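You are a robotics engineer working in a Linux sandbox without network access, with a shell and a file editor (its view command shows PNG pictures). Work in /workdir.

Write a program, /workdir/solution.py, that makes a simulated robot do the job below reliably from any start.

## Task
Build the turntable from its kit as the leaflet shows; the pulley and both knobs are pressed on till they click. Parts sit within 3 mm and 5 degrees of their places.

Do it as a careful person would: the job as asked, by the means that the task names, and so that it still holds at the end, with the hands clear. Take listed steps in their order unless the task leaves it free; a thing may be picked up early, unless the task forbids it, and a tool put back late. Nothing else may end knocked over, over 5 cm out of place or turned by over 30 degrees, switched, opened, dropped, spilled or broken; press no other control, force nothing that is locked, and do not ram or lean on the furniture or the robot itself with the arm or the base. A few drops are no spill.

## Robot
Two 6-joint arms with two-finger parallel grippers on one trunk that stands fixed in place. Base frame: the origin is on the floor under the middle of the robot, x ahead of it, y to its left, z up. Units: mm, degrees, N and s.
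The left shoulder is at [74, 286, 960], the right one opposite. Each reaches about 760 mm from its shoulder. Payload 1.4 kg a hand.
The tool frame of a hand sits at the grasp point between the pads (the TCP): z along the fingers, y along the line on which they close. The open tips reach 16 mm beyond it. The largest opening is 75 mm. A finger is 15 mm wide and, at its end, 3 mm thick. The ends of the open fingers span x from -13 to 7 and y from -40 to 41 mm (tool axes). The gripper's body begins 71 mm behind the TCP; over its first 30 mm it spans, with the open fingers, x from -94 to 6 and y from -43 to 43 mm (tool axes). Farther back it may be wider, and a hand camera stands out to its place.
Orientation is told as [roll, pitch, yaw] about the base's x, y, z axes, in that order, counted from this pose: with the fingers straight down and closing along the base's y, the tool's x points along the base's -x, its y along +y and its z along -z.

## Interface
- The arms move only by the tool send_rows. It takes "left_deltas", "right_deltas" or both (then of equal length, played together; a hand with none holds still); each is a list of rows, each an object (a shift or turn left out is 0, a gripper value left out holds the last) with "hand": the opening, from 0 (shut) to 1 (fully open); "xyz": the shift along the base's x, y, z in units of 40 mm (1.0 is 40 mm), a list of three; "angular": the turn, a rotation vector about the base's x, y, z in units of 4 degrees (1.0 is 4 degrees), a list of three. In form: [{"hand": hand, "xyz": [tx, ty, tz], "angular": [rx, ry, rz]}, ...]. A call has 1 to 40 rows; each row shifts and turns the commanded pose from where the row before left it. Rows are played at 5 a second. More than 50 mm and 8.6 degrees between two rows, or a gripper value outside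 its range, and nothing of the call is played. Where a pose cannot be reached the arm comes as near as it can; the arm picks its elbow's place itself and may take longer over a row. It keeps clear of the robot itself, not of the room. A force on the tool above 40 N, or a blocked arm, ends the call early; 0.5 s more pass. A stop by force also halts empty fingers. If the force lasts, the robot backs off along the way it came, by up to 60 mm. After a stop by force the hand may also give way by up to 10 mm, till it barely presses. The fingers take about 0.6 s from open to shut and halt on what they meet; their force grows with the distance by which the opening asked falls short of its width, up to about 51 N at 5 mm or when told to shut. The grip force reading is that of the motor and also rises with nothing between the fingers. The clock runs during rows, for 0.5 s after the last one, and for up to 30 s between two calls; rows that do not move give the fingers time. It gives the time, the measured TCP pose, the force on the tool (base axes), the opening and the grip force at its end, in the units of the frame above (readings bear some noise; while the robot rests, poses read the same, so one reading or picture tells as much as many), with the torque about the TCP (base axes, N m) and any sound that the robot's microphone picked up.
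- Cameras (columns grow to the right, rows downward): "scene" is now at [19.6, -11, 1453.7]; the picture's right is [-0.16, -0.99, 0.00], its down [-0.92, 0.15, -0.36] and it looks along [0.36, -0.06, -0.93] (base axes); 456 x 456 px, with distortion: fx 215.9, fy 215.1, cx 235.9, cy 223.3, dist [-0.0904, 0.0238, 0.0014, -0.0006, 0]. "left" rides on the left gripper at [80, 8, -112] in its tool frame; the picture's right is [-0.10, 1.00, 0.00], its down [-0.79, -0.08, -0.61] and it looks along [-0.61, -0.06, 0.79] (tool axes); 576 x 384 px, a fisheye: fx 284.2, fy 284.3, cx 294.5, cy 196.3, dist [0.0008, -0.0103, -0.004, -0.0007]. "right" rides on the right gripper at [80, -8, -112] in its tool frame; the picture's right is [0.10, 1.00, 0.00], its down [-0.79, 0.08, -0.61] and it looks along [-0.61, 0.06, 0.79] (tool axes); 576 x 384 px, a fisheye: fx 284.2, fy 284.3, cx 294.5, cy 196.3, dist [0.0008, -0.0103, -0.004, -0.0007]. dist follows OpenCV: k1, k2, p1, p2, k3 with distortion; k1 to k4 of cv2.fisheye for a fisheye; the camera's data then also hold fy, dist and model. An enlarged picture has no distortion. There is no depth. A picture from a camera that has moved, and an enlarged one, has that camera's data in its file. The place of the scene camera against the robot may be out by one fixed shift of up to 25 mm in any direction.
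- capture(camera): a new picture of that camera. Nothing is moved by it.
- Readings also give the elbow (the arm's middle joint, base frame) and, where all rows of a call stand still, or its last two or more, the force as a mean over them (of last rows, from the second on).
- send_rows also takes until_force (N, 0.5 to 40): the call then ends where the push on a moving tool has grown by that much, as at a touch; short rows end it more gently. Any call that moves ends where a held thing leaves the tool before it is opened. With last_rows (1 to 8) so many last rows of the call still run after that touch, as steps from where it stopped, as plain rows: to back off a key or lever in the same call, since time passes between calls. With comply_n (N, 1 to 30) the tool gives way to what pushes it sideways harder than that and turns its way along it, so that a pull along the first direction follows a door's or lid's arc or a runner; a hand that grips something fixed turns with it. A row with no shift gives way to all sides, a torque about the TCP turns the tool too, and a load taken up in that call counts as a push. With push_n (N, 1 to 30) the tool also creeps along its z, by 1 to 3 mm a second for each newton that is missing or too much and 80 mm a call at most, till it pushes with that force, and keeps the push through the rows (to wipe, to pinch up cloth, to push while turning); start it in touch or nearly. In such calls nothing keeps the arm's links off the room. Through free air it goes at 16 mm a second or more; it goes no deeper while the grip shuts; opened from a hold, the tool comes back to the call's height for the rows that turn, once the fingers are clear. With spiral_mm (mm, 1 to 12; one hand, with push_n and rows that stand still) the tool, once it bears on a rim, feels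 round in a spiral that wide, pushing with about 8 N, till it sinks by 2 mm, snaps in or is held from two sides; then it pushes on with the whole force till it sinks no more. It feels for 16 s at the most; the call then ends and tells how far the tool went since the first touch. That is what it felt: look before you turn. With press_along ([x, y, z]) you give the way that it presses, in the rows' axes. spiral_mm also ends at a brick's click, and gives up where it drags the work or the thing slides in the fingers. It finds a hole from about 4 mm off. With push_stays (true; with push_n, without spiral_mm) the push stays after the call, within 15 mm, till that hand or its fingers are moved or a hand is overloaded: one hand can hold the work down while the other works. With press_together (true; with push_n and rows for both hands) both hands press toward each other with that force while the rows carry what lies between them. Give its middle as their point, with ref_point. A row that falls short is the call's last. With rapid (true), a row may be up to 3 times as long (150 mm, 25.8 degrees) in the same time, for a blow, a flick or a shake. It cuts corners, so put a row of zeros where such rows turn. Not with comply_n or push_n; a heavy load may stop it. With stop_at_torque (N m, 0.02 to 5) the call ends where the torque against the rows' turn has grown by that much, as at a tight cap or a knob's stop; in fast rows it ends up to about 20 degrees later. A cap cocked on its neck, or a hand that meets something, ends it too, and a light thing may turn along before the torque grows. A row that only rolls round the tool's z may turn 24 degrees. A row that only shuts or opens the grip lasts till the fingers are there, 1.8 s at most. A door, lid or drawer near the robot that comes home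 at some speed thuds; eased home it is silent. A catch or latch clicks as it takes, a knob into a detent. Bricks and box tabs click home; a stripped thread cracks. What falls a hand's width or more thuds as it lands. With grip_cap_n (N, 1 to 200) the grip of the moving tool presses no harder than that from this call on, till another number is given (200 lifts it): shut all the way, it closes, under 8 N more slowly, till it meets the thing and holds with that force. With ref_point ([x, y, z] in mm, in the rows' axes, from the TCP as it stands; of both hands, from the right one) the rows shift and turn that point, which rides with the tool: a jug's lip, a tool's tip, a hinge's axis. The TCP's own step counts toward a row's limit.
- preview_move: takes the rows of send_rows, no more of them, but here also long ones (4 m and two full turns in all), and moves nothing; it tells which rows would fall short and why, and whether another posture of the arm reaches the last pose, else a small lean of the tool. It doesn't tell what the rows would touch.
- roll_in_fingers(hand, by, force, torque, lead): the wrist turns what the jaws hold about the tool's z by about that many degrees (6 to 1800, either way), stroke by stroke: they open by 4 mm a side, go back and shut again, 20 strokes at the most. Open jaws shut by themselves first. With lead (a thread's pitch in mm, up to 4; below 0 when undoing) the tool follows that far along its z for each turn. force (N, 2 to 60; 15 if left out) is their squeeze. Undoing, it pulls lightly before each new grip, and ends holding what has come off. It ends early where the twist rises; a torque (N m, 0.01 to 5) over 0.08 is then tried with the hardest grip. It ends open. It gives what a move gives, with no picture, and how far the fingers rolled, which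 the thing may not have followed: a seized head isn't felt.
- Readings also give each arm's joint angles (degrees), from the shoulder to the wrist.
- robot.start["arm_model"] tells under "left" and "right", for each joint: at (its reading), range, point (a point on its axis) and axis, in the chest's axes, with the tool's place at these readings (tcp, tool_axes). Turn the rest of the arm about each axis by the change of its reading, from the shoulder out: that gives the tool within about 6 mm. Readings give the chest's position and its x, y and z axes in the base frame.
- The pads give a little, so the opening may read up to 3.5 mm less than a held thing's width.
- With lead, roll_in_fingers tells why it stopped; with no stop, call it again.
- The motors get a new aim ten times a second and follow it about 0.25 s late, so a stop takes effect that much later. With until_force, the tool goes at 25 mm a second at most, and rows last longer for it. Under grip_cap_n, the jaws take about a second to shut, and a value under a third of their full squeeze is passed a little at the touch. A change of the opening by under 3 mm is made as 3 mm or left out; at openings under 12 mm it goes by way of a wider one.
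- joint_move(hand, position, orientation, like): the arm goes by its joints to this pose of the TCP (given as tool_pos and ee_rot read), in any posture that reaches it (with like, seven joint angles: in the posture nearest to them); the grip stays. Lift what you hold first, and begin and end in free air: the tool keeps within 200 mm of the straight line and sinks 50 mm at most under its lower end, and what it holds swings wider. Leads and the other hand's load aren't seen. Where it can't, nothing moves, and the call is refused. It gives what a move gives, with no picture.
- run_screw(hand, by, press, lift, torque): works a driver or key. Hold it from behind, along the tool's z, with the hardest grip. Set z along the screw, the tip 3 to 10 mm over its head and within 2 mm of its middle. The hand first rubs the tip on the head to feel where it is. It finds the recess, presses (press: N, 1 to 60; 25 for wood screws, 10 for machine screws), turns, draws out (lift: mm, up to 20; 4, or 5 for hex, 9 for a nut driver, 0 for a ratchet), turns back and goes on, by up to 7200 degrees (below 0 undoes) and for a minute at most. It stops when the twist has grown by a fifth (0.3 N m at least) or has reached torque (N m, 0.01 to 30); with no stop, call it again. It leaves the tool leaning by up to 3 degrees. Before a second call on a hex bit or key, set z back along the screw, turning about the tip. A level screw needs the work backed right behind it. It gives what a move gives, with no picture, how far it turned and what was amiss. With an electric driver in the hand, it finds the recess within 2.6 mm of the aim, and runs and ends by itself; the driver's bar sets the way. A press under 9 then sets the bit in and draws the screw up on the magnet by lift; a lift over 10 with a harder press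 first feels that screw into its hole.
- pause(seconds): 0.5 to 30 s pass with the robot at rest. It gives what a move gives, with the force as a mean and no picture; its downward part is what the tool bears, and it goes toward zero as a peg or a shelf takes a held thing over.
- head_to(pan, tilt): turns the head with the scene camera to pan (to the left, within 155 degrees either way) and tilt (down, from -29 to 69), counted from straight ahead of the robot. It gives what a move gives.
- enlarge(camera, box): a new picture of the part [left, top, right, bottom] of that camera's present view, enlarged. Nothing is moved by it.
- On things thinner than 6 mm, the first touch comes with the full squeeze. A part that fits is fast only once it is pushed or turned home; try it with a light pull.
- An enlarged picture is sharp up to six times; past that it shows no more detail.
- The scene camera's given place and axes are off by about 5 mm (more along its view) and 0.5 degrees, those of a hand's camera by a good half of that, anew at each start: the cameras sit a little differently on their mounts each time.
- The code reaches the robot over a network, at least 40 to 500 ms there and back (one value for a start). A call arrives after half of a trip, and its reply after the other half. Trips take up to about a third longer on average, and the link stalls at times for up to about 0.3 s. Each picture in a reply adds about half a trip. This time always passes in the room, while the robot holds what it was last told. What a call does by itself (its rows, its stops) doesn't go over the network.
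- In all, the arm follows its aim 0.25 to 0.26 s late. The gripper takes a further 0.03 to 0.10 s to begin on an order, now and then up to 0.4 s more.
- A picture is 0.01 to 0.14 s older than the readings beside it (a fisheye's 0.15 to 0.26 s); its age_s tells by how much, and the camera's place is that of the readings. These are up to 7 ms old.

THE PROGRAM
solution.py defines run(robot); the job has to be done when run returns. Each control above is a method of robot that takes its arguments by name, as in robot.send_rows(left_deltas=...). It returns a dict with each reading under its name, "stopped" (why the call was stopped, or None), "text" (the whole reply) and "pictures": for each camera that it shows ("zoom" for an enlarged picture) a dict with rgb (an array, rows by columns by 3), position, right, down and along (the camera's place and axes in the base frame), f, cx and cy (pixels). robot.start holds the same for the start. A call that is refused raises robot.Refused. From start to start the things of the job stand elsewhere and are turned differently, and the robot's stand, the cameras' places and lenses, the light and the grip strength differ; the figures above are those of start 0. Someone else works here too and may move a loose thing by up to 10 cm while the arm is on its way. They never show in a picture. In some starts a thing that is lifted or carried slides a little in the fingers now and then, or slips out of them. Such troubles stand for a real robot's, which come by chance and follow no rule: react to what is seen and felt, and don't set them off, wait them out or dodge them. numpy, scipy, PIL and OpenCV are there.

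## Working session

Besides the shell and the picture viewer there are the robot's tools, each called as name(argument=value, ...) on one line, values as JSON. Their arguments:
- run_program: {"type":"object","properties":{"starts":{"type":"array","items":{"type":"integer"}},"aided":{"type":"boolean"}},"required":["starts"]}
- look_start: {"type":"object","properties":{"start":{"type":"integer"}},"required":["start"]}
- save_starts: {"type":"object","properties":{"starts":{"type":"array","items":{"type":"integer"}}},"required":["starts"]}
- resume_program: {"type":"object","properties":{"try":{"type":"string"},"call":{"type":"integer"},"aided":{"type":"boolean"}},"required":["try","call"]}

Start 0 reads:
clock: 0.0
left_tool_pos: [271.7, 34.1, 994.0]
left_ee_rot: [0.0, -0.2, -0.2]
left_wrist_force: [0.6, 0.4, 0.2]
left_wrist_torque: [-0.01, 0.03, 0.02]
left_finger_gap: 75.0
left_gripper_force: 0.1
left_joint angles: [46.2, 21.7, 0.0, 75.4, 82.7, 90.1, 46.0]
left_elbow: [141.0, 215.1, 1205.0]
right_tool_pos: [214.6, -510.0, 994.2]
right_ee_rot: [-0.6, 0.1, -0.2]
right_wrist_force: [0.3, 0.4, -0.5]
right_wrist_torque: [0.01, -0.02, 0.02]
right_finger_gap: 75.0
right_gripper_force: 0.2
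right_joint angles: [-46.3, 3.5, 0.0, 97.8, 78.4, 90.5, -46.1]
right_elbow: [85.0, -326.0, 1224.0]
chest position: [-0.0, -0.0, 959.9]
chest axes: [[1.0, 0.0, 0.0], [0.0, 1.0, 0.0], [0.0, 0.0, 1.0]]
head pan, tilt: [-9.5, 68.6]
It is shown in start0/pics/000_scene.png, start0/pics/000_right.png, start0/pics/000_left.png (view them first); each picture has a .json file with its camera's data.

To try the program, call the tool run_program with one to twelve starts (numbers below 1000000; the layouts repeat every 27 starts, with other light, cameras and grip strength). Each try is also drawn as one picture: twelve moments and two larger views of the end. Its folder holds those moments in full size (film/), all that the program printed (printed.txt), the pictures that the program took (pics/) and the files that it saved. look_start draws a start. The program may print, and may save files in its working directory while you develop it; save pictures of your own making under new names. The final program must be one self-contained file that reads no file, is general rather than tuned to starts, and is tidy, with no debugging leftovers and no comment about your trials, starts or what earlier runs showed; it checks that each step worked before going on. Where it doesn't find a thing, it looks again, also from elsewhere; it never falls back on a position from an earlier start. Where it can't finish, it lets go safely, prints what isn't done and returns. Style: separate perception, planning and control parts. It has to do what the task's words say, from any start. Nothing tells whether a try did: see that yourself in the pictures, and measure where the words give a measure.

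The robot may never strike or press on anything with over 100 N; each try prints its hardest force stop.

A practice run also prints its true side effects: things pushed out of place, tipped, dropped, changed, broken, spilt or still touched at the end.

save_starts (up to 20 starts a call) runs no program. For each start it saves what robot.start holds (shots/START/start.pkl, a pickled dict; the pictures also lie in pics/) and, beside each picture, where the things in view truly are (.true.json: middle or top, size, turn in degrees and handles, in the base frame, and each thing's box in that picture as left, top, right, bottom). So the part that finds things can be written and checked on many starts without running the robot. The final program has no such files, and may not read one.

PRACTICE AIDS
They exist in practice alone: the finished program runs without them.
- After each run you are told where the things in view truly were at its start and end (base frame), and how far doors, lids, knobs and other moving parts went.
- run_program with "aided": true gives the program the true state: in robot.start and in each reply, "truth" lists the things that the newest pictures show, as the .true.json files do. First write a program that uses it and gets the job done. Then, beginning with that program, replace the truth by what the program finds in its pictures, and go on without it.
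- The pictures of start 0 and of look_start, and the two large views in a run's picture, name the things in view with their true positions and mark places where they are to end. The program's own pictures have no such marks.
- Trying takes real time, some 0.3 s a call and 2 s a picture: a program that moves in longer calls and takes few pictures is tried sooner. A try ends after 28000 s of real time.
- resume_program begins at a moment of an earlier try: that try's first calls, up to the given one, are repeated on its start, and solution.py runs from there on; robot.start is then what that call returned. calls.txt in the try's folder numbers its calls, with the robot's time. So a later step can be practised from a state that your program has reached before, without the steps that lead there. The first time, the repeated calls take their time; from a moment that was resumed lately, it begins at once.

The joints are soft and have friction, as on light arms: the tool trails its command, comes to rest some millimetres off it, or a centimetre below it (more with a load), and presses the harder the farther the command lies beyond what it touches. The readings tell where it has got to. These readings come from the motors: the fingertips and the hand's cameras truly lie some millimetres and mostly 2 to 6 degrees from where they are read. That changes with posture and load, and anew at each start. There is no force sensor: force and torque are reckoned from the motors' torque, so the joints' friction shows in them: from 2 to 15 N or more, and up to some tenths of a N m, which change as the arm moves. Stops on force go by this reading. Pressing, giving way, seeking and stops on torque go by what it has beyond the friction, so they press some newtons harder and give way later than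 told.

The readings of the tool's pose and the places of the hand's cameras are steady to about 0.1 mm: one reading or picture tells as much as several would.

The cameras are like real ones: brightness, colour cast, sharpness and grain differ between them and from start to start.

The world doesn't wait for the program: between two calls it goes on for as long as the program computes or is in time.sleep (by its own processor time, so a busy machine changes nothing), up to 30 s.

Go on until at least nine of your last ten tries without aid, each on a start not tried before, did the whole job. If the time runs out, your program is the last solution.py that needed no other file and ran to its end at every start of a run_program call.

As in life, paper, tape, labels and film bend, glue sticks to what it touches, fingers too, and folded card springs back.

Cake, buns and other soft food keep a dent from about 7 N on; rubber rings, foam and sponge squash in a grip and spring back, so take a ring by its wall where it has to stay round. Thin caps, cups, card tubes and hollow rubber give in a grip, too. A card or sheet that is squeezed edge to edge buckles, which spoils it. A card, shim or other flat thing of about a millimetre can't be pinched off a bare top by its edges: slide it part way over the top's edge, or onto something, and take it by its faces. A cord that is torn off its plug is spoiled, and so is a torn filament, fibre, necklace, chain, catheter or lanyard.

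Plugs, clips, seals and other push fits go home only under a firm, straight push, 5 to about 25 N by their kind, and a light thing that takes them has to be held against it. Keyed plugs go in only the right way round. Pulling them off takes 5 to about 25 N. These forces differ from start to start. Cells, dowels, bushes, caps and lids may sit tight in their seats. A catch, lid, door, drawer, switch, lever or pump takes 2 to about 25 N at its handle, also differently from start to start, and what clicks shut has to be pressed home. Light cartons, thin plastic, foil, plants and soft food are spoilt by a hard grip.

```bash
cd /workdir; ls -laR . | head -60; cat start0/pics/*.json; nproc; free -g; python3 -c "import cv2, scipy, numpy; print(cv2.__version__, scipy.__version__, numpy.__version__)"
```

```text
.:
total 16
drwxr-xr-x  4 agent agent 4096 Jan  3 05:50 .
drwxr-xr-x 22 root  root  4096 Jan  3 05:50 ..
drwxr-xr-x  2 agent agent 4096 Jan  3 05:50 pics
drwxr-xr-x  3 agent agent 4096 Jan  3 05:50 start0

./pics:
total 8
drwxr-xr-x 2 agent agent 4096 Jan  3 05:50 .
drwxr-xr-x 4 agent agent 4096 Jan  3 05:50 ..

./start0:
total 12
drwxr-xr-x 3 agent agent 4096 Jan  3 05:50 .
drwxr-xr-x 4 agent agent 4096 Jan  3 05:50 ..
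drwxr-xr-x 2 agent agent 4096 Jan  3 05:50 pics

./start0/pics:
total 1020
drwxr-xr-x 2 agent agent   4096 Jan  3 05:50 .
drwxr-xr-x 3 agent agent   4096 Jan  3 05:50 ..
-rw-r--r-- 1 agent agent    270 Jan  1  1970 000_left.json
-rw-r--r-- 1 agent agent 334800 Jan  1  1970 000_left.png
-rw-r--r-- 1 agent agent    274 Jan  1  1970 000_right.json
-rw-r--r-- 1 agent agent 338362 Jan  1  1970 000_right.png
-rw-r--r-- 1 agent agent    273 Jan  1  1970 000_scene.json
-rw-r--r-- 1 agent agent 346215 Jan  1  1970 000_scene.png
{"position": [190.9, 41.9, 1104.3], "right": [0.0986, 0.9951, 0.0], "down": [0.7851, -0.0779, 0.6146], "along": [0.6115, -0.0606, -0.7889], "f": 284.2, "cx": 294.5, "cy": 196.3, "fy": 284.3, "dist": [0.0008, -0.0103, -0.004, -0.0007], "model": "fisheye", "age_s": 0.192}{"position": [136.2, -516.9, 1106.7], "right": [-0.0956, 0.9953, -0.0098], "down": [0.7888, 0.0817, 0.6092], "along": [0.6073, 0.0505, -0.793], "f": 284.2, "cx": 294.5, "cy": 196.3, "fy": 284.3, "dist": [0.0008, -0.0103, -0.004, -0.0007], "model": "fisheye", "age_s": 0.191}{"position": [19.6, -11.0, 1453.7], "right": [-0.1644, -0.9864, 0.0], "down": [-0.9185, 0.1531, -0.3646], "along": [0.3596, -0.06, -0.9312], "f": 215.9, "cx": 235.9, "cy": 223.3, "fy": 215.1, "dist": [-0.0904, 0.0238, 0.0014, -0.0006, 0], "model": "radial", "age_s": 0.026}2
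               total        used        free      shared  buff/cache   available
Mem:               3           0           3           0           0           3
Swap:              0           0           0
4.12.0 1.16.1 2.3.5
```

View /workdir/start0/pics/000_scene.png

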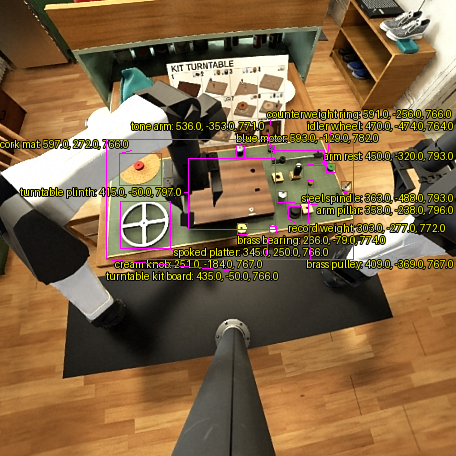

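View /workdir/start0/pics/000_right.png

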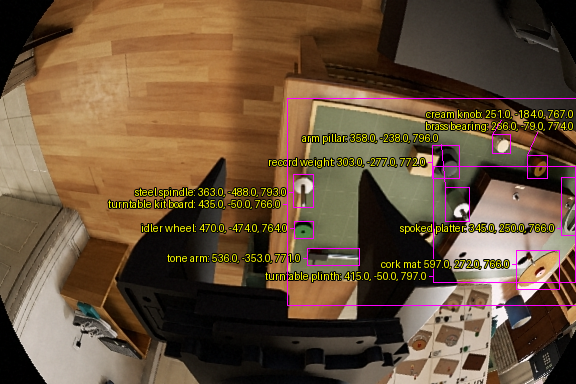

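View /workdir/start0/pics/000_left.png

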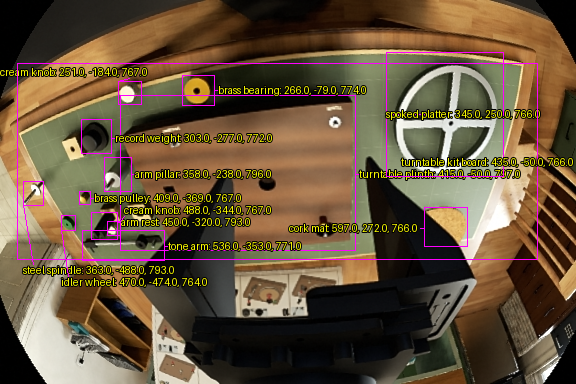

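save_starts(starts=[0,1,2,3,4,5,6,7,8,9,10,11,12,13])

```text
shots/0: start.pkl, pics/000_scene.true.json, pics/000_right.true.json, pics/000_left.true.json
shots/1: start.pkl, pics/000_scene.true.json, pics/000_right.true.json, pics/000_left.true.json
shots/2: start.pkl, pics/000_scene.true.json, pics/000_right.true.json, pics/000_left.true.json
shots/3: start.pkl, pics/000_scene.true.json, pics/000_right.true.json, pics/000_left.true.json
shots/4: start.pkl, pics/000_scene.true.json, pics/000_right.true.json, pics/000_left.true.json
shots/5: start.pkl, pics/000_scene.true.json, pics/000_right.true.json, pics/000_left.true.json
shots/6: start.pkl, pics/000_scene.true.json, pics/000_right.true.json, pics/000_left.true.json
shots/7: start.pkl, pics/000_scene.true.json, pics/000_right.true.json, pics/000_left.true.json
shots/8: start.pkl, pics/000_scene.true.json, pics/000_right.true.json, pics/000_left.true.json
shots/9: start.pkl, pics/000_scene.true.json, pics/000_right.true.json, pics/000_left.true.json
shots/10: start.pkl, pics/000_scene.true.json, pics/000_right.true.json, pics/000_left.true.json
shots/11: start.pkl, pics/000_scene.true.json, pics/000_right.true.json, pics/000_left.true.json
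shots/12: start.pkl, pics/000_scene.true.json, pics/000_right.true.json, pics/000_left.true.json
shots/13: start.pkl, pics/000_scene.true.json, pics/000_right.true.json, pics/000_left.true.json
```

```bash
cd /workdir; ls -R shots/0; cat shots/0/pics/000_scene.true.json; echo; python3 -c "
import pickle
d=pickle.load(open('shots/0/start.pkl','rb'))
for k,v in d.items():
    if k=='pictures':
        for c,p in v.items(): print(c,{a:(b if a!='rgb' else b.shape) for a,b in p.items()})
    else: print(k,':',v)
"
```

```text
shots/0:
pics
start.pkl

shots/0/pics:
000_left.json
000_left.png
000_left.true.json
000_right.json
000_right.png
000_right.true.json
000_scene.json
000_scene.png
000_scene.true.json
{"time_s": 0.0, "things": [{"name": "turntable plinth", "centre": [415.0, -50.0, 797.0], "size": [300.0, 230.0, 76.0], "yaw": -90.0, "tilt": 0, "foot_top_z": [759.0, 835.0], "box": [188, 158, 275, 229]}, {"name": "brass bearing", "centre": [266.0, -79.0, 774.0], "size": [32.0, 32.0, 30.0], "yaw": 109.0, "tilt": 0, "foot_top_z": [759.0, 789.0], "box": [237, 223, 247, 234]}, {"name": "steel spindle", "centre": [363.0, -488.0, 793.0], "size": [28.0, 28.0, 68.0], "yaw": -41.0, "tilt": 0, "foot_top_z": [759.0, 827.0], "box": [341, 181, 351, 191]}, {"name": "spoked platter", "centre": [345.0, 250.0, 766.0], "size": [170.0, 170.0, 14.0], "yaw": -90.0, "tilt": 0, "foot_top_z": [759.0, 773.0], "box": [120, 201, 170, 248]}, {"name": "cork mat", "centre": [597.0, 272.0, 766.0], "size": [164.0, 164.0, 15.0], "yaw": -176.0, "tilt": 0, "foot_top_z": [759.0, 774.0], "box": [119, 153, 161, 185]}, {"name": "record weight", "centre": [303.0, -277.0, 772.0], "size": [48.0, 48.0, 26.0], "yaw": 92.0, "tilt": 0, "foot_top_z": [759.0, 785.0], "box": [288, 206, 301, 219]}, {"name": "blue motor",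 "centre": [593.0, -129.0, 782.0], "size": [32.0, 32.0, 46.0], "yaw": 33.0, "tilt": 0, "foot_top_z": [759.0, 805.0], "box": [236, 145, 244, 157]}, {"name": "idler wheel", "centre": [470.0, -474.0, 764.0], "size": [32.0, 32.0, 11.0], "yaw": 28.0, "tilt": 0, "foot_top_z": [759.0, 770.0], "box": [326, 163, 335, 172]}, {"name": "arm pillar", "centre": [358.0, -238.0, 796.0], "size": [28.0, 28.0, 74.0], "yaw": 12.0, "tilt": 0, "foot_top_z": [759.0, 833.0], "box": [277, 191, 287, 202]}, {"name": "arm rest", "centre": [450.0, -320.0, 793.0], "size": [22.0, 14.0, 68.0], "yaw": -90.0, "tilt": 0, "foot_top_z": [759.0, 827.0], "box": [293, 165, 303, 177]}, {"name": "tone arm", "centre": [536.0, -353.0, 771.0], "size": [36.0, 210.0, 24.0], "yaw": 0.0, "tilt": 0, "foot_top_z": [759.0, 783.0], "box": [271, 150, 324, 165]}, {"name": "counterweight ring", "centre": [591.0, -256.0, 766.0], "size": [26.0, 26.0, 14.0], "yaw": 155.0, "tilt": 0, "foot_top_z": [759.0, 773.0], "box": [267, 145, 274, 153]}, {"name": "brass pulley", "centre": [409.0, -369.0, 767.0], "size": [16.0, 16.0, 17.0], "yaw": -46.0, "tilt": 0, "foot_top_z": [759.0, 776.0], "box": [307, 180, 313, 187]}, {"name": "cream knob", "centre": [251.0, -184.0, 767.0], "size": [24.0, 24.0, 16.0], "yaw": -123.0, "tilt": 0, "foot_top_z": [759.0, 775.0], "box": [269, 226, 276, 233]}, {"name": "cream knob", "centre": [488.0, -344.0, 767.0], "size": [24.0, 24.0, 16.0], "yaw": -62.0, "tilt": 0, "foot_top_z": [759.0, 775.0]}, {"name": "turntable kit board", "centre": [435.0, -50.0, 766.0], "size": [880.0, 380.0, 33.0], "yaw": -90.0, "tilt": 0, "foot_top_z": [750.0, 783.0], "box": [106, 139, 353, 259]}]}
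stopped : None
text : clock: 0.0
left_tool_pos: [271.7, 34.1, 994.0]
left_ee_rot: [0.0, -0.2, -0.2]
left_wrist_force: [0.6, 0.4, 0.2]
left_wrist_torque: [-0.01, 0.03, 0.02]
left_finger_gap: 75.0
left_gripper_force: 0.1
left_joint angles: [46.2, 21.7, 0.0, 75.4, 82.7, 90.1, 46.0]
left_elbow: [141.0, 215.1, 1205.0]
right_tool_pos: [214.6, -510.0, 994.2]
right_ee_rot: [-0.6, 0.1, -0.2]
right_wrist_force: [0.3, 0.4, -0.5]
right_wrist_torque: [0.01, -0.02, 0.02]
right_finger_gap: 75.0
right_gripper_force: 0.2
right_joint angles: [-46.3, 3.5, 0.0, 97.8, 78.4, 90.5, -46.1]
right_elbow: [85.0, -326.0, 1224.0]
chest position: [-0.0, -0.0, 959.9]
chest axes: [[1.0, 0.0, 0.0], [0.0, 1.0, 0.0], [0.0, 0.0, 1.0]]
head pan, tilt: [-9.5, 68.6]
clock : 0.0
left_tool_pos : [271.7, 34.1, 994.0]
left_ee_rot : [0.0, -0.2, -0.2]
left_wrist_force : [0.6, 0.4, 0.2]
left_wrist_torque : [-0.01, 0.03, 0.02]
left_finger_gap : 75.0
left_gripper_force : 0.1
left_joint angles : [46.2, 21.7, 0.0, 75.4, 82.7, 90.1, 46.0]
left_elbow : [141.0, 215.1, 1205.0]
right_tool_pos : [214.6, -510.0, 994.2]
right_ee_rot : [-0.6, 0.1, -0.2]
right_wrist_force : [0.3, 0.4, -0.5]
right_wrist_torque : [0.01, -0.02, 0.02]
right_finger_gap : 75.0
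right_gripper_force : 0.2
right_joint angles : [-46.3, 3.5, 0.0, 97.8, 78.4, 90.5, -46.1]
right_elbow : [85.0, -326.0, 1224.0]
chest position : [-0.0, -0.0, 959.9]
chest axes : [[1.0, 0.0, 0.0], [0.0, 1.0, 0.0], [0.0, 0.0, 1.0]]
head pan, tilt : [-9.5, 68.6]
scene {'position': array([  19.6,  -11. , 1453.7]), 'right': array([-0.1644, -0.9864,  0.    ]), 'down': array([-0.9185,  0.1531, -0.3646]), 'along': array([ 0.3596, -0.06  , -0.9312]), 'f': 215.9, 'cx': 235.9, 'cy': 223.3, 'fy': 215.1, 'dist': array([-0.0904,  0.0238,  0.0014, -0.0006,  0.    ]), 'model': 'radial', 'age_s': 0.026, 'rgb': (456, 456, 3)}
right {'position': array([ 136.2, -516.9, 1106.7]), 'right': array([-0.0956,  0.9953, -0.0098]), 'down': array([0.7888, 0.0817, 0.6092]), 'along': array([ 0.6073,  0.0505, -0.793 ]), 'f': 284.2, 'cx': 294.5, 'cy': 196.3, 'fy': 284.3, 'dist': array([ 0.0008, -0.0103, -0.004 , -0.0007]), 'model': 'fisheye', 'age_s': 0.191, 'rgb': (384, 576, 3)}
left {'position': array([ 190.9,   41.9, 1104.3]), 'right': array([0.0986, 0.9951, 0.    ]), 'down': array([ 0.7851, -0.0779,  0.6146]), 'along': array([ 0.6115, -0.0606, -0.7889]), 'f': 284.2, 'cx': 294.5, 'cy': 196.3, 'fy': 284.3, 'dist': array([ 0.0008, -0.0103, -0.004 , -0.0007]), 'model': 'fisheye', 'age_s': 0.192, 'rgb': (384, 576, 3)}
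arm_model : {'left': {'at': [46.2, 21.74, 0.0, 75.41, 82.72, 90.1, 46.02], 'range': [[-148.0, 173.0], [-88.0, 118.0], [0.0, 0.0], [2.0, 175.0], [-88.0, 88.0], [2.0, 178.0], [-118.0, 118.0]], 'point': [[60.0, 300.0, -40.9], [73.8, 285.5, 0.0], [73.8, 285.5, 0.0], [141.5, 215.0, 245.2], [314.9, 34.2, 274.3], [342.4, 5.5, 200.4], [315.2, 34.0, 165.0]], 'axis': [[0.0, 0.0, -1.0], [0.7217, 0.6922, 0.0], [0.0, 0.0, 0.0], [0.7217, 0.6922, 0.0], [0.7217, 0.6922, 0.0], [0.6922, -0.7217, 0.0024], [-0.0029, 0.0005, 1.0]], 'slides': [False, False, False, False, False, False, False], 'tcp': [271.6, 34.1, 33.9], 'tool_axes': [[-1.0, 0.003, -0.0029], [0.003, 1.0, -0.0005], [0.0029, -0.0005, -1.0]]}, 'right': {'at': [-46.33, 3.47, 0.0, 97.83, 78.39, 90.5, -46.13], 'range': [[-148.0, 173.0], [-88.0, 118.0], [0.0, 0.0], [2.0, 175.0], [-88.0, 88.0], [2.0, 178.0], [-118.0, 118.0]], 'point': [[60.0, -300.0, -40.9], [73.8, -314.5, 0.0], [73.8, -314.5, 0.0], [84.9, -326.0, 263.5], [258.9, -508.3, 274.4], [286.4, -537.2, 200.6], [259.0, -509.0, 165.1]], 'axis': [[0.0, 0.0, 1.0], [0.7234, 0.6905, 0.0], [0.0, 0.0, 0.0], [0.7234, 0.6905, 0.0], [0.7234, 0.6905, 0.0], [-0.6904, 0.7234, -0.0055], [-0.0026, -0.0101, -0.9999]], 'slides': [False, False, False, False, False, False, False], 'tcp': [214.7, -510.1, 34.2], 'tool_axes': [[-1.0, 0.0036, 0.0025], [0.0035, 0.9999, -0.0101], [-0.0026, -0.0101, -0.9999]]}}
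```

save_starts(starts=[14,15,16,17,18,19,20,21,22,23,24,25,26])

```text
shots/14: start.pkl, pics/000_scene.true.json, pics/000_right.true.json, pics/000_left.true.json
shots/15: start.pkl, pics/000_scene.true.json, pics/000_right.true.json, pics/000_left.true.json
shots/16: start.pkl, pics/000_scene.true.json, pics/000_right.true.json, pics/000_left.true.json
shots/17: start.pkl, pics/000_scene.true.json, pics/000_right.true.json, pics/000_left.true.json
shots/18: start.pkl, pics/000_scene.true.json, pics/000_right.true.json, pics/000_left.true.json
shots/19: start.pkl, pics/000_scene.true.json, pics/000_right.true.json, pics/000_left.true.json
shots/20: start.pkl, pics/000_scene.true.json, pics/000_right.true.json, pics/000_left.true.json
shots/21: start.pkl, pics/000_scene.true.json, pics/000_right.true.json, pics/000_left.true.json
shots/22: start.pkl, pics/000_scene.true.json, pics/000_right.true.json, pics/000_left.true.json
shots/23: start.pkl, pics/000_scene.true.json, pics/000_right.true.json, pics/000_left.true.json
shots/24: start.pkl, pics/000_scene.true.json, pics/000_right.true.json, pics/000_left.true.json
shots/25: start.pkl, pics/000_scene.true.json, pics/000_right.true.json, pics/000_left.true.json
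shots/26: start.pkl, pics/000_scene.true.json, pics/000_right.true.json, pics/000_left.true.json
```

```bash
cd /workdir; cat > /tmp/a.py <<'E'
import json,pickle,glob
import numpy as np
for s in range(27):
    T={}
    for c in ['scene','left','right']:
        for t in json.load(open(f'shots/{s}/pics/000_{c}.true.json'))['things']:
            T[(t['name'],tuple(t['centre']))]=t
    d=pickle.load(open(f'shots/{s}/start.pkl','rb'))
    print('---',s,d['left_tool_pos'],d['right_tool_pos'],d['head pan, tilt'],d['chest position'], len(T))
    if s<6:
      for t in T.values(): print('  ',t['name'],t['centre'],t['size'],t['yaw'],t['foot_top_z'],[k for k in t if k not in('name','centre','size','yaw','foot_top_z','box','tilt')])
    else:
      for t in T.values():
        if 'turntable' in t['name'] or 'tone' in t['name'] or 'platter' in t['name'] or 'mat' in t['name']: print('  ',t['name'],t['centre'],t['size'],t['yaw'],t['foot_top_z'])
E
python3 /tmp/a.py
```

```text
--- 0 [271.7, 34.1, 994.0] [214.6, -510.0, 994.2] [-9.5, 68.6] [-0.0, -0.0, 959.9] 16
   turntable plinth [415.0, -50.0, 797.0] [300.0, 230.0, 76.0] -90.0 [759.0, 835.0] []
   brass bearing [266.0, -79.0, 774.0] [32.0, 32.0, 30.0] 109.0 [759.0, 789.0] []
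   steel spindle [363.0, -488.0, 793.0] [28.0, 28.0, 68.0] -41.0 [759.0, 827.0] []
   spoked platter [345.0, 250.0, 766.0] [170.0, 170.0, 14.0] -90.0 [759.0, 773.0] []
   cork mat [597.0, 272.0, 766.0] [164.0, 164.0, 15.0] -176.0 [759.0, 774.0] []
   record weight [303.0, -277.0, 772.0] [48.0, 48.0, 26.0] 92.0 [759.0, 785.0] []
   blue motor [593.0, -129.0, 782.0] [32.0, 32.0, 46.0] 33.0 [759.0, 805.0] []
   idler wheel [470.0, -474.0, 764.0] [32.0, 32.0, 11.0] 28.0 [759.0, 770.0] []
   arm pillar [358.0, -238.0, 796.0] [28.0, 28.0, 74.0] 12.0 [759.0, 833.0] []
   arm rest [450.0, -320.0, 793.0] [22.0, 14.0, 68.0] -90.0 [759.0, 827.0] []
   tone arm [536.0, -353.0, 771.0] [36.0, 210.0, 24.0] 0.0 [759.0, 783.0] []
   counterweight ring [591.0, -256.0, 766.0] [26.0, 26.0, 14.0] 155.0 [759.0, 773.0] []
   brass pulley [409.0, -369.0, 767.0] [16.0, 16.0, 17.0] -46.0 [759.0, 776.0] []
   cream knob [251.0, -184.0, 767.0] [24.0, 24.0, 16.0] -123.0 [759.0, 775.0] []
   cream knob [488.0, -344.0, 767.0] [24.0, 24.0, 16.0] -62.0 [759.0, 775.0] []
   turntable kit board [435.0, -50.0, 766.0] [880.0, 380.0, 33.0] -90.0 [750.0, 783.0] []
--- 1 [258.7, 90.4, 1025.0] [239.7, -484.2, 993.6] [0.1, 57.1] [-0.0, -0.2, 959.8] 16
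   turntable plinth [515.0, 83.0, 797.0] [300.0, 230.0, 76.0] 6.0 [759.0, 835.0] []
   brass bearing [442.0, -90.0, 774.0] [32.0, 32.0, 30.0] -65.0 [759.0, 789.0] []
   steel spindle [487.0, -276.0, 793.0] [28.0, 28.0, 68.0] -51.0 [759.0, 827.0] []
   spoked platter [445.0, 350.0, 766.0] [170.0, 170.0, 14.0] -90.0 [759.0, 773.0] []
   cork mat [712.0, 319.0, 766.0] [164.0, 164.0, 15.0] -175.0 [759.0, 774.0] []
   record weight [380.0, -327.0, 772.0] [48.0, 48.0, 26.0] 136.0 [759.0, 785.0] []
   blue motor [545.0, -268.0, 782.0] [32.0, 32.0, 46.0] 166.0 [759.0, 805.0] []
   idler wheel [687.0, -321.0, 764.0] [32.0, 32.0, 11.0] 0.0 [759.0, 770.0] []
   arm pillar [529.0, -88.0, 796.0] [28.0, 28.0, 74.0] -110.0 [759.0, 833.0] []
   arm rest [550.0, -220.0, 793.0] [22.0, 14.0, 68.0] -90.0 [759.0, 827.0] []
   tone arm [617.0, -238.0, 771.0] [36.0, 210.0, 24.0] 170.0 [759.0, 783.0] []
   counterweight ring [627.0, -400.0, 762.0] [26.0, 26.0, 14.0] -123.0 [748.0, 776.0] []
   brass pulley [382.0, -384.0, 767.0] [16.0, 16.0, 17.0] 154.0 [759.0, 776.0] []
   cream knob [379.0, -89.0, 767.0] [24.0, 24.0, 16.0] 147.0 [759.0, 775.0] []
   cream knob [372.0, -195.0, 767.0] [24.0, 24.0, 16.0] -7.0 [759.0, 775.0] []
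   turntable kit board [535.0, 50.0, 766.0] [880.0, 380.0, 33.0] -90.0 [750.0, 783.0] []
--- 2 [261.0, 79.7, 1020.6] [252.0, -478.8, 993.8] [3.0, 57.9] [-0.1, -0.2, 960.1] 16
   turntable plinth [465.0, 50.0, 797.0] [300.0, 230.0, 76.0] -90.0 [759.0, 835.0] []
   brass bearing [402.0, -203.0, 774.0] [32.0, 32.0, 30.0] 15.0 [759.0, 789.0] []
   steel spindle [463.0, -299.0, 793.0] [28.0, 28.0, 68.0] -109.0 [759.0, 827.0] []
   spoked platter [395.0, 350.0, 766.0] [170.0, 170.0, 14.0] -90.0 [759.0, 773.0] []
   cork mat [659.0, 337.0, 766.0] [164.0, 164.0, 15.0] -89.0 [759.0, 774.0] []
   record weight [298.0, -227.0, 772.0] [48.0, 48.0, 26.0] 69.0 [759.0, 785.0] []
   blue motor [462.0, -237.0, 782.0] [32.0, 32.0, 46.0] -81.0 [759.0, 805.0] []
   idler wheel [364.0, -369.0, 764.0] [32.0, 32.0, 11.0] -49.0 [759.0, 770.0] []
   arm pillar [635.0, 22.0, 796.0] [28.0, 28.0, 74.0] 153.0 [759.0, 833.0] []
   arm rest [500.0, -220.0, 793.0] [22.0, 14.0, 68.0] -90.0 [759.0, 827.0] []
   tone arm [586.0, -253.0, 771.0] [36.0, 210.0, 24.0] 0.0 [759.0, 783.0] []
   counterweight ring [306.0, -88.0, 766.0] [26.0, 26.0, 14.0] -76.0 [759.0, 773.0] []
   brass pulley [299.0, -157.0, 767.0] [16.0, 16.0, 17.0] -52.0 [759.0, 776.0] []
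   cream knob [573.0, -411.0, 762.0] [24.0, 24.0, 16.0] -166.0 [745.0, 778.0] []
   cream knob [377.0, -129.0, 767.0] [24.0, 24.0, 16.0] -161.0 [759.0, 775.0] []
   turntable kit board [485.0, 50.0, 766.0] [880.0, 380.0, 33.0] -90.0 [750.0, 783.0] []
--- 3 [266.4, 65.8, 994.3] [311.7, -241.9, 994.9] [-4.3, 56.3] [0.1, -0.1, 960.0] 16
   turntable plinth [494.0, 20.0, 797.0] [300.0, 230.0, 76.0] -176.0 [759.0, 835.0] []
   brass bearing [363.0, -308.0, 774.0] [32.0, 32.0, 30.0] 103.0 [759.0, 789.0] []
   steel spindle [339.0, -137.0, 784.0] [28.0, 28.0, 68.0] 121.0 [750.0, 818.0] []
   spoked platter [445.0, 300.0, 766.0] [170.0, 170.0, 14.0] -90.0 [759.0, 773.0] []
   cork mat [678.0, 312.0, 766.0] [164.0, 164.0, 15.0] -168.0 [759.0, 774.0] []
   record weight [358.0, -383.0, 772.0] [48.0, 48.0, 26.0] 109.0 [759.0, 785.0] []
   blue motor [704.0, -309.0, 782.0] [32.0, 32.0, 46.0] -46.0 [759.0, 805.0] []
   idler wheel [429.0, -349.0, 764.0] [32.0, 32.0, 11.0] 169.0 [759.0, 770.0] []
   arm pillar [442.0, -173.0, 796.0] [28.0, 28.0, 74.0] 58.0 [759.0, 833.0] []
   arm rest [550.0, -270.0, 793.0] [22.0, 14.0, 68.0] -90.0 [759.0, 827.0] []
   tone arm [636.0, -303.0, 771.0] [36.0, 210.0, 24.0] 0.0 [759.0, 783.0] []
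   counterweight ring [327.0, -211.0, 762.0] [26.0, 26.0, 14.0] 84.0 [745.0, 779.0] []
   brass pulley [485.0, -329.0, 767.0] [16.0, 16.0, 17.0] 96.0 [759.0, 776.0] []
   cream knob [607.0, -448.0, 763.0] [24.0, 24.0, 16.0] -84.0 [749.0, 777.0] []
   cream knob [496.0, -374.0, 767.0] [24.0, 24.0, 16.0] 110.0 [759.0, 775.0] []
   turntable kit board [535.0, 0.0, 766.0] [880.0, 380.0, 33.0] -90.0 [750.0, 783.0] []
--- 4 [267.5, 56.8, 995.0] [318.1, -234.8, 994.7] [2.0, 58.6] [0.2, -0.0, 960.0] 16
   turntable plinth [520.0, 10.0, 797.0] [300.0, 230.0, 76.0] 80.0 [759.0, 835.0] []
   brass bearing [356.0, -356.0, 774.0] [32.0, 32.0, 30.0] 1.0 [759.0, 789.0] []
   steel spindle [290.0, -378.0, 784.0] [28.0, 28.0, 68.0] -150.0 [750.0, 818.0] []
   spoked platter [439.0, 341.0, 766.0] [170.0, 170.0, 14.0] -143.0 [759.0, 773.0] []
   cork mat [671.0, 293.0, 766.0] [164.0, 164.0, 15.0] 90.0 [759.0, 774.0] []
   record weight [354.0, -417.0, 772.0] [48.0, 48.0, 26.0] -10.0 [759.0, 785.0] []
   blue motor [429.0, -345.0, 782.0] [32.0, 32.0, 46.0] -64.0 [759.0, 805.0] []
   idler wheel [650.0, -348.0, 764.0] [32.0, 32.0, 11.0] 132.0 [759.0, 770.0] []
   arm pillar [643.0, -198.0, 796.0] [28.0, 28.0, 74.0] -115.0 [759.0, 833.0] []
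   arm rest [500.0, -270.0, 793.0] [22.0, 14.0, 68.0] -90.0 [759.0, 827.0] []
   tone arm [586.0, -303.0, 771.0] [36.0, 210.0, 24.0] 0.0 [759.0, 783.0] []
   counterweight ring [504.0, -317.0, 766.0] [26.0, 26.0, 14.0] 22.0 [759.0, 773.0] []
   brass pulley [303.0, -129.0, 767.0] [16.0, 16.0, 17.0] -14.0 [759.0, 776.0] []
   cream knob [387.0, -260.0, 767.0] [24.0, 24.0, 16.0] 11.0 [759.0, 775.0] []
   cream knob [286.0, -273.0, 763.0] [24.0, 24.0, 16.0] 172.0 [749.0, 777.0] []
   turntable kit board [485.0, 0.0, 766.0] [880.0, 380.0, 33.0] -90.0 [750.0, 783.0] []
--- 5 [262.9, 73.1, 993.9] [319.4, -232.8, 1030.9] [-0.5, 61.2] [-0.0, 0.0, 960.0] 16
   turntable plinth [415.0, 0.0, 797.0] [300.0, 230.0, 76.0] -90.0 [759.0, 835.0] []
   brass bearing [374.0, -193.0, 774.0] [32.0, 32.0, 30.0] -41.0 [759.0, 789.0] []
   steel spindle [328.0, -435.0, 793.0] [28.0, 28.0, 68.0] 148.0 [759.0, 827.0] []
   spoked platter [341.0, 358.0, 766.0] [170.0, 170.0, 14.0] 3.0 [759.0, 773.0] []
   cork mat [533.0, 371.0, 766.0] [164.0, 164.0, 15.0] -176.0 [759.0, 774.0] []
   record weight [308.0, -316.0, 772.0] [48.0, 48.0, 26.0] 82.0 [759.0, 785.0] []
   blue motor [591.0, -158.0, 782.0] [32.0, 32.0, 46.0] 111.0 [759.0, 805.0] []
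   idler wheel [408.0, -381.0, 764.0] [32.0, 32.0, 11.0] 32.0 [759.0, 770.0] []
   arm pillar [253.0, 21.0, 796.0] [28.0, 28.0, 74.0] 46.0 [759.0, 833.0] []
   arm rest [450.0, -270.0, 793.0] [22.0, 14.0, 68.0] -90.0 [759.0, 827.0] []
   tone arm [536.0, -303.0, 771.0] [36.0, 210.0, 24.0] 0.0 [759.0, 783.0] []
   counterweight ring [589.0, -301.0, 766.0] [26.0, 26.0, 14.0] -175.0 [759.0, 773.0] []
   brass pulley [446.0, -449.0, 758.0] [16.0, 16.0, 17.0] 120.0 [750.0, 767.0] []
   cream knob [340.0, -248.0, 767.0] [24.0, 24.0, 16.0] 166.0 [759.0, 775.0] []
   cream knob [489.0, -369.0, 767.0] [24.0, 24.0, 16.0] -38.0 [759.0, 775.0] []
   turntable kit board [435.0, 0.0, 766.0] [880.0, 380.0, 33.0] -90.0 [750.0, 783.0] []
--- 6 [257.9, 87.4, 994.1] [238.8, -487.1, 992.9] [-4.4, 55.7] [-0.1, 0.0, 959.9] 16
   turntable plinth [465.0, 0.0, 797.0] [300.0, 230.0, 76.0] -90.0 [759.0, 835.0]
   spoked platter [395.0, 300.0, 766.0] [170.0, 170.0, 14.0] -90.0 [759.0, 773.0]
   cork mat [619.0, 358.0, 766.0] [164.0, 164.0, 15.0] -158.0 [759.0, 774.0]
   tone arm [586.0, -303.0, 771.0] [36.0, 210.0, 24.0] 0.0 [759.0, 783.0]
   turntable kit board [485.0, 0.0, 766.0] [880.0, 380.0, 33.0] -90.0 [750.0, 783.0]
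--- 7 [273.3, 17.4, 994.9] [204.4, -516.7, 994.4] [-11.4, 58.6] [-0.2, 0.1, 960.0] 16
   turntable plinth [534.0, -16.0, 797.0] [300.0, 230.0, 76.0] 178.0 [759.0, 835.0]
   spoked platter [441.0, 207.0, 766.0] [170.0, 170.0, 14.0] -90.0 [759.0, 773.0]
   cork mat [680.0, 278.0, 766.0] [164.0, 164.0, 15.0] 64.0 [759.0, 774.0]
   tone arm [628.0, -398.0, 771.0] [36.0, 210.0, 24.0] 0.0 [759.0, 783.0]
   turntable kit board [529.0, -94.0, 766.0] [880.0, 380.0, 33.0] -90.0 [750.0, 783.0]
--- 8 [274.4, -5.4, 994.5] [193.8, -522.0, 995.2] [-10.5, 58.1] [0.1, 0.1, 959.9] 16
   turntable plinth [539.0, -116.0, 797.0] [300.0, 230.0, 76.0] 174.0 [759.0, 835.0]
   spoked platter [449.0, 244.0, 766.0] [170.0, 170.0, 14.0] -89.0 [759.0, 773.0]
   cork mat [675.0, 195.0, 766.0] [164.0, 164.0, 15.0] 76.0 [759.0, 774.0]
   tone arm [636.0, -403.0, 771.0] [36.0, 210.0, 24.0] 0.0 [759.0, 783.0]
   turntable kit board [535.0, -100.0, 766.0] [880.0, 380.0, 33.0] -90.0 [750.0, 783.0]
--- 9 [314.1, 115.1, 993.9] [315.2, -110.4, 994.0] [11.1, 61.8] [-0.1, -0.1, 960.0] 16
   turntable plinth [415.0, 100.0, 797.0] [300.0, 230.0, 76.0] -90.0 [759.0, 835.0]
   spoked platter [337.0, 373.0, 766.0] [170.0, 170.0, 14.0] 10.0 [759.0, 773.0]
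   cork mat [564.0, 453.0, 766.0] [164.0, 164.0, 15.0] -41.0 [759.0, 774.0]
   tone arm [579.0, -38.0, 771.0] [36.0, 210.0, 24.0] -6.0 [759.0, 783.0]
   turntable kit board [435.0, 100.0, 766.0] [880.0, 380.0, 33.0] -90.0 [750.0, 783.0]
--- 10 [304.8, 134.0, 1015.1] [257.6, -467.3, 992.8] [1.7, 60.0] [-0.1, 0.1, 960.1] 16
   turntable plinth [465.0, 50.0, 797.0] [300.0, 230.0, 76.0] -90.0 [759.0, 835.0]
   spoked platter [395.0, 350.0, 766.0] [170.0, 170.0, 14.0] -90.0 [759.0, 773.0]
   cork mat [609.0, 381.0, 766.0] [164.0, 164.0, 15.0] 41.0 [759.0, 774.0]
   tone arm [586.0, -253.0, 771.0] [36.0, 210.0, 24.0] 0.0 [759.0, 783.0]
   turntable kit board [485.0, 50.0, 766.0] [880.0, 380.0, 33.0] -90.0 [750.0, 783.0]
--- 11 [272.8, 27.0, 993.9] [187.9, -525.7, 994.7] [-14.8, 62.5] [0.0, 0.0, 960.2] 16
   turntable plinth [415.0, -100.0, 797.0] [300.0, 230.0, 76.0] -90.0 [759.0, 835.0]
   spoked platter [345.0, 200.0, 766.0] [170.0, 170.0, 14.0] -90.0 [759.0, 773.0]
   cork mat [609.0, 246.0, 766.0] [164.0, 164.0, 15.0] -95.0 [759.0, 774.0]
   tone arm [536.0, -403.0, 771.0] [36.0, 210.0, 24.0] 0.0 [759.0, 783.0]
   turntable kit board [435.0, -100.0, 766.0] [880.0, 380.0, 33.0] -90.0 [750.0, 783.0]
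--- 12 [271.5, 32.8, 994.8] [220.8, -495.0, 1033.8] [-4.4, 55.4] [0.1, -0.1, 960.2] 15
   turntable plinth [483.0, -33.0, 797.0] [300.0, 230.0, 76.0] -163.0 [759.0, 835.0]
   spoked platter [398.0, 292.0, 766.0] [170.0, 170.0, 14.0] 68.0 [759.0, 773.0]
   cork mat [642.0, 319.0, 766.0] [164.0, 164.0, 15.0] -133.0 [759.0, 774.0]
   tone arm [586.0, -353.0, 771.0] [36.0, 210.0, 24.0] 0.0 [759.0, 783.0]
   turntable kit board [485.0, -50.0, 766.0] [880.0, 380.0, 33.0] -90.0 [750.0, 783.0]
--- 13 [272.8, 8.7, 995.2] [278.3, -280.7, 994.8] [-6.5, 61.5] [0.0, 0.1, 960.0] 16
   turntable plinth [463.0, -11.0, 797.0] [300.0, 230.0, 76.0] -87.0 [759.0, 835.0]
   spoked platter [345.0, 300.0, 766.0] [170.0, 170.0, 14.0] -90.0 [759.0, 773.0]
   cork mat [628.0, 308.0, 766.0] [164.0, 164.0, 15.0] 75.0 [748.0, 785.0]
   tone arm [536.0, -303.0, 771.0] [36.0, 210.0, 24.0] 0.0 [759.0, 783.0]
   turntable kit board [435.0, 0.0, 766.0] [880.0, 380.0, 33.0] -90.0 [750.0, 783.0]
--- 14 [297.7, 153.2, 994.8] [276.9, -438.1, 993.5] [9.7, 66.8] [-0.1, 0.0, 960.1] 16
   turntable plinth [533.0, 43.0, 797.0] [300.0, 230.0, 76.0] 100.0 [759.0, 835.0]
   spoked platter [419.0, 424.0, 766.0] [170.0, 170.0, 14.0] -153.0 [759.0, 773.0]
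   cork mat [648.0, 345.0, 766.0] [164.0, 164.0, 15.0] -163.0 [759.0, 774.0]
   tone arm [586.0, -253.0, 771.0] [36.0, 210.0, 24.0] 0.0 [759.0, 783.0]
   turntable kit board [485.0, 50.0, 766.0] [880.0, 380.0, 33.0] -90.0 [750.0, 783.0]
--- 15 [272.6, 24.2, 993.7] [213.1, -509.1, 994.4] [-6.7, 51.8] [-0.2, 0.1, 959.9] 16
   turntable plinth [465.0, -50.0, 797.0] [300.0, 230.0, 76.0] -90.0 [759.0, 835.0]
   spoked platter [395.0, 250.0, 766.0] [170.0, 170.0, 14.0] -90.0 [759.0, 773.0]
   cork mat [637.0, 281.0, 766.0] [164.0, 164.0, 15.0] -89.0 [759.0, 774.0]
   tone arm [586.0, -353.0, 771.0] [36.0, 210.0, 24.0] 0.0 [759.0, 783.0]
   turntable kit board [485.0, -50.0, 766.0] [880.0, 380.0, 33.0] -90.0 [750.0, 783.0]
--- 16 [311.4, 119.5, 994.1] [257.2, -469.5, 993.4] [-1.8, 68.8] [-0.0, 0.2, 960.0] 16
   turntable plinth [415.0, 50.0, 797.0] [300.0, 230.0, 76.0] -90.0 [759.0, 835.0]
   spoked platter [345.0, 350.0, 766.0] [170.0, 170.0, 14.0] -90.0 [759.0, 773.0]
   cork mat [578.0, 371.0, 766.0] [164.0, 164.0, 15.0] -106.0 [759.0, 774.0]
   tone arm [536.0, -253.0, 771.0] [36.0, 210.0, 24.0] 0.0 [759.0, 783.0]
   turntable kit board [435.0, 50.0, 766.0] [880.0, 380.0, 33.0] -90.0 [750.0, 783.0]
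--- 17 [304.2, 138.0, 994.8] [267.2, -457.4, 994.3] [5.3, 50.8] [0.1, -0.1, 959.8] 16
   turntable plinth [495.0, 82.0, 797.0] [300.0, 230.0, 76.0] 84.0 [759.0, 835.0]
   spoked platter [443.0, 408.0, 766.0] [170.0, 170.0, 14.0] 172.0 [759.0, 773.0]
   cork mat [704.0, 400.0, 766.0] [164.0, 164.0, 15.0] -176.0 [759.0, 774.0]
   tone arm [636.0, -253.0, 771.0] [36.0, 210.0, 24.0] 0.0 [759.0, 783.0]
   turntable kit board [535.0, 50.0, 766.0] [880.0, 380.0, 33.0] -90.0 [750.0, 783.0]
--- 18 [272.3, 6.8, 994.4] [205.1, -515.9, 994.0] [-15.4, 60.2] [0.0, 0.1, 960.1] 15
   turntable plinth [465.0, -100.0, 797.0] [300.0, 230.0, 76.0] -90.0 [759.0, 835.0]
   spoked platter [395.0, 200.0, 766.0] [170.0, 170.0, 14.0] -90.0 [759.0, 773.0]
   cork mat [637.0, 192.0, 766.0] [164.0, 164.0, 15.0] -43.0 [759.0, 774.0]
   tone arm [586.0, -403.0, 771.0] [36.0, 210.0, 24.0] 0.0 [759.0, 783.0]
   turntable kit board [485.0, -100.0, 766.0] [880.0, 380.0, 33.0] -90.0 [750.0, 783.0]
--- 19 [267.4, 58.2, 993.8] [348.1, -238.7, 993.6] [-6.2, 62.7] [0.2, -0.1, 960.0] 16
   turntable plinth [411.0, -40.0, 797.0] [300.0, 230.0, 76.0] -90.0 [759.0, 835.0]
   spoked platter [340.0, 240.0, 766.0] [170.0, 170.0, 14.0] 20.0 [759.0, 773.0]
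   cork mat [573.0, 292.0, 766.0] [164.0, 164.0, 15.0] -103.0 [759.0, 774.0]
   tone arm [530.0, -344.0, 771.0] [36.0, 210.0, 24.0] 0.0 [759.0, 783.0]
   turntable kit board [431.0, -41.0, 766.0] [880.0, 380.0, 33.0] -90.0 [750.0, 783.0]
--- 20 [307.2, 130.0, 994.9] [294.5, -158.4, 994.8] [8.5, 60.5] [0.1, -0.0, 960.1] 16
   turntable plinth [483.0, 136.0, 797.0] [300.0, 230.0, 76.0] -97.0 [759.0, 835.0]
   spoked platter [395.0, 400.0, 766.0] [170.0, 170.0, 14.0] -90.0 [759.0, 773.0]
   cork mat [637.0, 438.0, 766.0] [164.0, 164.0, 15.0] -58.0 [759.0, 774.0]
   tone arm [586.0, -203.0, 771.0] [36.0, 210.0, 24.0] 0.0 [759.0, 783.0]
   turntable kit board [485.0, 100.0, 766.0] [880.0, 380.0, 33.0] -90.0 [750.0, 783.0]
--- 21 [268.1, 56.6, 994.9] [229.7, -493.7, 1016.7] [-1.2, 60.3] [0.0, -0.0, 959.9] 15
   turntable plinth [392.0, 38.0, 797.0] [300.0, 230.0, 76.0] -93.0 [759.0, 835.0]
   spoked platter [387.0, 369.0, 766.0] [170.0, 170.0, 14.0] 178.0 [759.0, 773.0]
   cork mat [650.0, 302.0, 766.0] [164.0, 164.0, 15.0] -120.0 [759.0, 774.0]
   tone arm [586.0, -303.0, 771.0] [36.0, 210.0, 24.0] 0.0 [759.0, 783.0]
   turntable kit board [485.0, 0.0, 766.0] [880.0, 380.0, 33.0] -90.0 [750.0, 783.0]
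--- 22 [273.2, 18.4, 994.1] [321.7, -227.0, 994.1] [-2.7, 61.1] [0.0, -0.0, 960.0] 16
   turntable plinth [412.0, -4.0, 797.0] [300.0, 230.0, 76.0] -90.0 [759.0, 835.0]
   spoked platter [341.0, 296.0, 766.0] [170.0, 170.0, 14.0] -90.0 [759.0, 773.0]
   cork mat [552.0, 317.0, 766.0] [164.0, 164.0, 15.0] 148.0 [759.0, 774.0]
   tone arm [535.0, -306.0, 771.0] [36.0, 210.0, 24.0] 0.0 [759.0, 783.0]
   turntable kit board [432.0, -4.0, 766.0] [880.0, 380.0, 33.0] -90.0 [750.0, 783.0]
--- 23 [271.0, 27.6, 995.0] [300.2, -255.4, 994.9] [-3.9, 59.2] [0.0, 0.1, 960.2] 16
   turntable plinth [455.0, 52.0, 797.0] [300.0, 230.0, 76.0] -10.0 [759.0, 835.0]
   spoked platter [395.0, 300.0, 766.0] [170.0, 170.0, 14.0] -90.0 [759.0, 773.0]
   cork mat [634.0, 329.0, 766.0] [164.0, 164.0, 15.0] -14.0 [759.0, 774.0]
   tone arm [586.0, -303.0, 771.0] [36.0, 210.0, 24.0] 0.0 [759.0, 783.0]
   turntable kit board [485.0, 0.0, 766.0] [880.0, 380.0, 33.0] -90.0 [750.0, 783.0]
--- 24 [264.6, 70.5, 994.1] [249.2, -481.0, 994.1] [2.4, 58.5] [0.1, 0.1, 959.9] 16
   turntable plinth [515.0, 50.0, 797.0] [300.0, 230.0, 76.0] -90.0 [759.0, 835.0]
   spoked platter [445.0, 350.0, 766.0] [170.0, 170.0, 14.0] -90.0 [759.0, 773.0]
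   cork mat [700.0, 382.0, 766.0] [164.0, 164.0, 15.0] -140.0 [759.0, 774.0]
   tone arm [636.0, -253.0, 771.0] [36.0, 210.0, 24.0] 0.0 [759.0, 783.0]
   turntable kit board [535.0, 50.0, 766.0] [880.0, 380.0, 33.0] -90.0 [750.0, 783.0]
--- 25 [310.5, 122.6, 994.1] [312.4, -119.7, 993.9] [0.6, 59.0] [0.0, 0.1, 960.2] 16
   turntable plinth [465.0, 50.0, 797.0] [300.0, 230.0, 76.0] -90.0 [759.0, 835.0]
   spoked platter [395.0, 350.0, 766.0] [170.0, 170.0, 14.0] -90.0 [759.0, 773.0]
   cork mat [585.0, 374.0, 766.0] [164.0, 164.0, 15.0] 96.0 [759.0, 774.0]
   tone arm [596.0, -288.0, 771.0] [36.0, 210.0, 24.0] -154.0 [759.0, 783.0]
   turntable kit board [485.0, 50.0, 766.0] [880.0, 380.0, 33.0] -90.0 [750.0, 783.0]
--- 26 [306.4, 131.2, 994.2] [267.6, -450.7, 991.8] [4.9, 54.0] [-0.1, 0.0, 959.8] 15
   turntable plinth [515.0, 100.0, 797.0] [300.0, 230.0, 76.0] -90.0 [759.0, 835.0]
   spoked platter [445.0, 400.0, 766.0] [170.0, 170.0, 14.0] -90.0 [759.0, 773.0]
   cork mat [660.0, 415.0, 766.0] [164.0, 164.0, 15.0] -163.0 [759.0, 774.0]
   tone arm [636.0, -203.0, 771.0] [36.0, 210.0, 24.0] 0.0 [759.0, 783.0]
   turntable kit board [535.0, 100.0, 766.0] [880.0, 380.0, 33.0] -90.0 [750.0, 783.0]
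```

```bash
cd /workdir; mkdir -p v; python3 -c "
import cv2,numpy as np
ims=[cv2.imread(f'shots/{s}/pics/000_scene.png') for s in range(12)]
print([i.shape for i in ims])
ims=[cv2.resize(i,(456,456)) for i in ims]
cv2.imwrite('v/m.png',np.vstack([np.hstack(ims[i*4:i*4+4]) for i in range(3)]))
"
```

```text
[(456, 456, 3), (456, 456, 3), (456, 456, 3), (456, 456, 3), (456, 456, 3), (456, 456, 3), (456, 456, 3), (456, 456, 3), (456, 456, 3), (456, 456, 3), (456, 456, 3), (456, 456, 3)]
```

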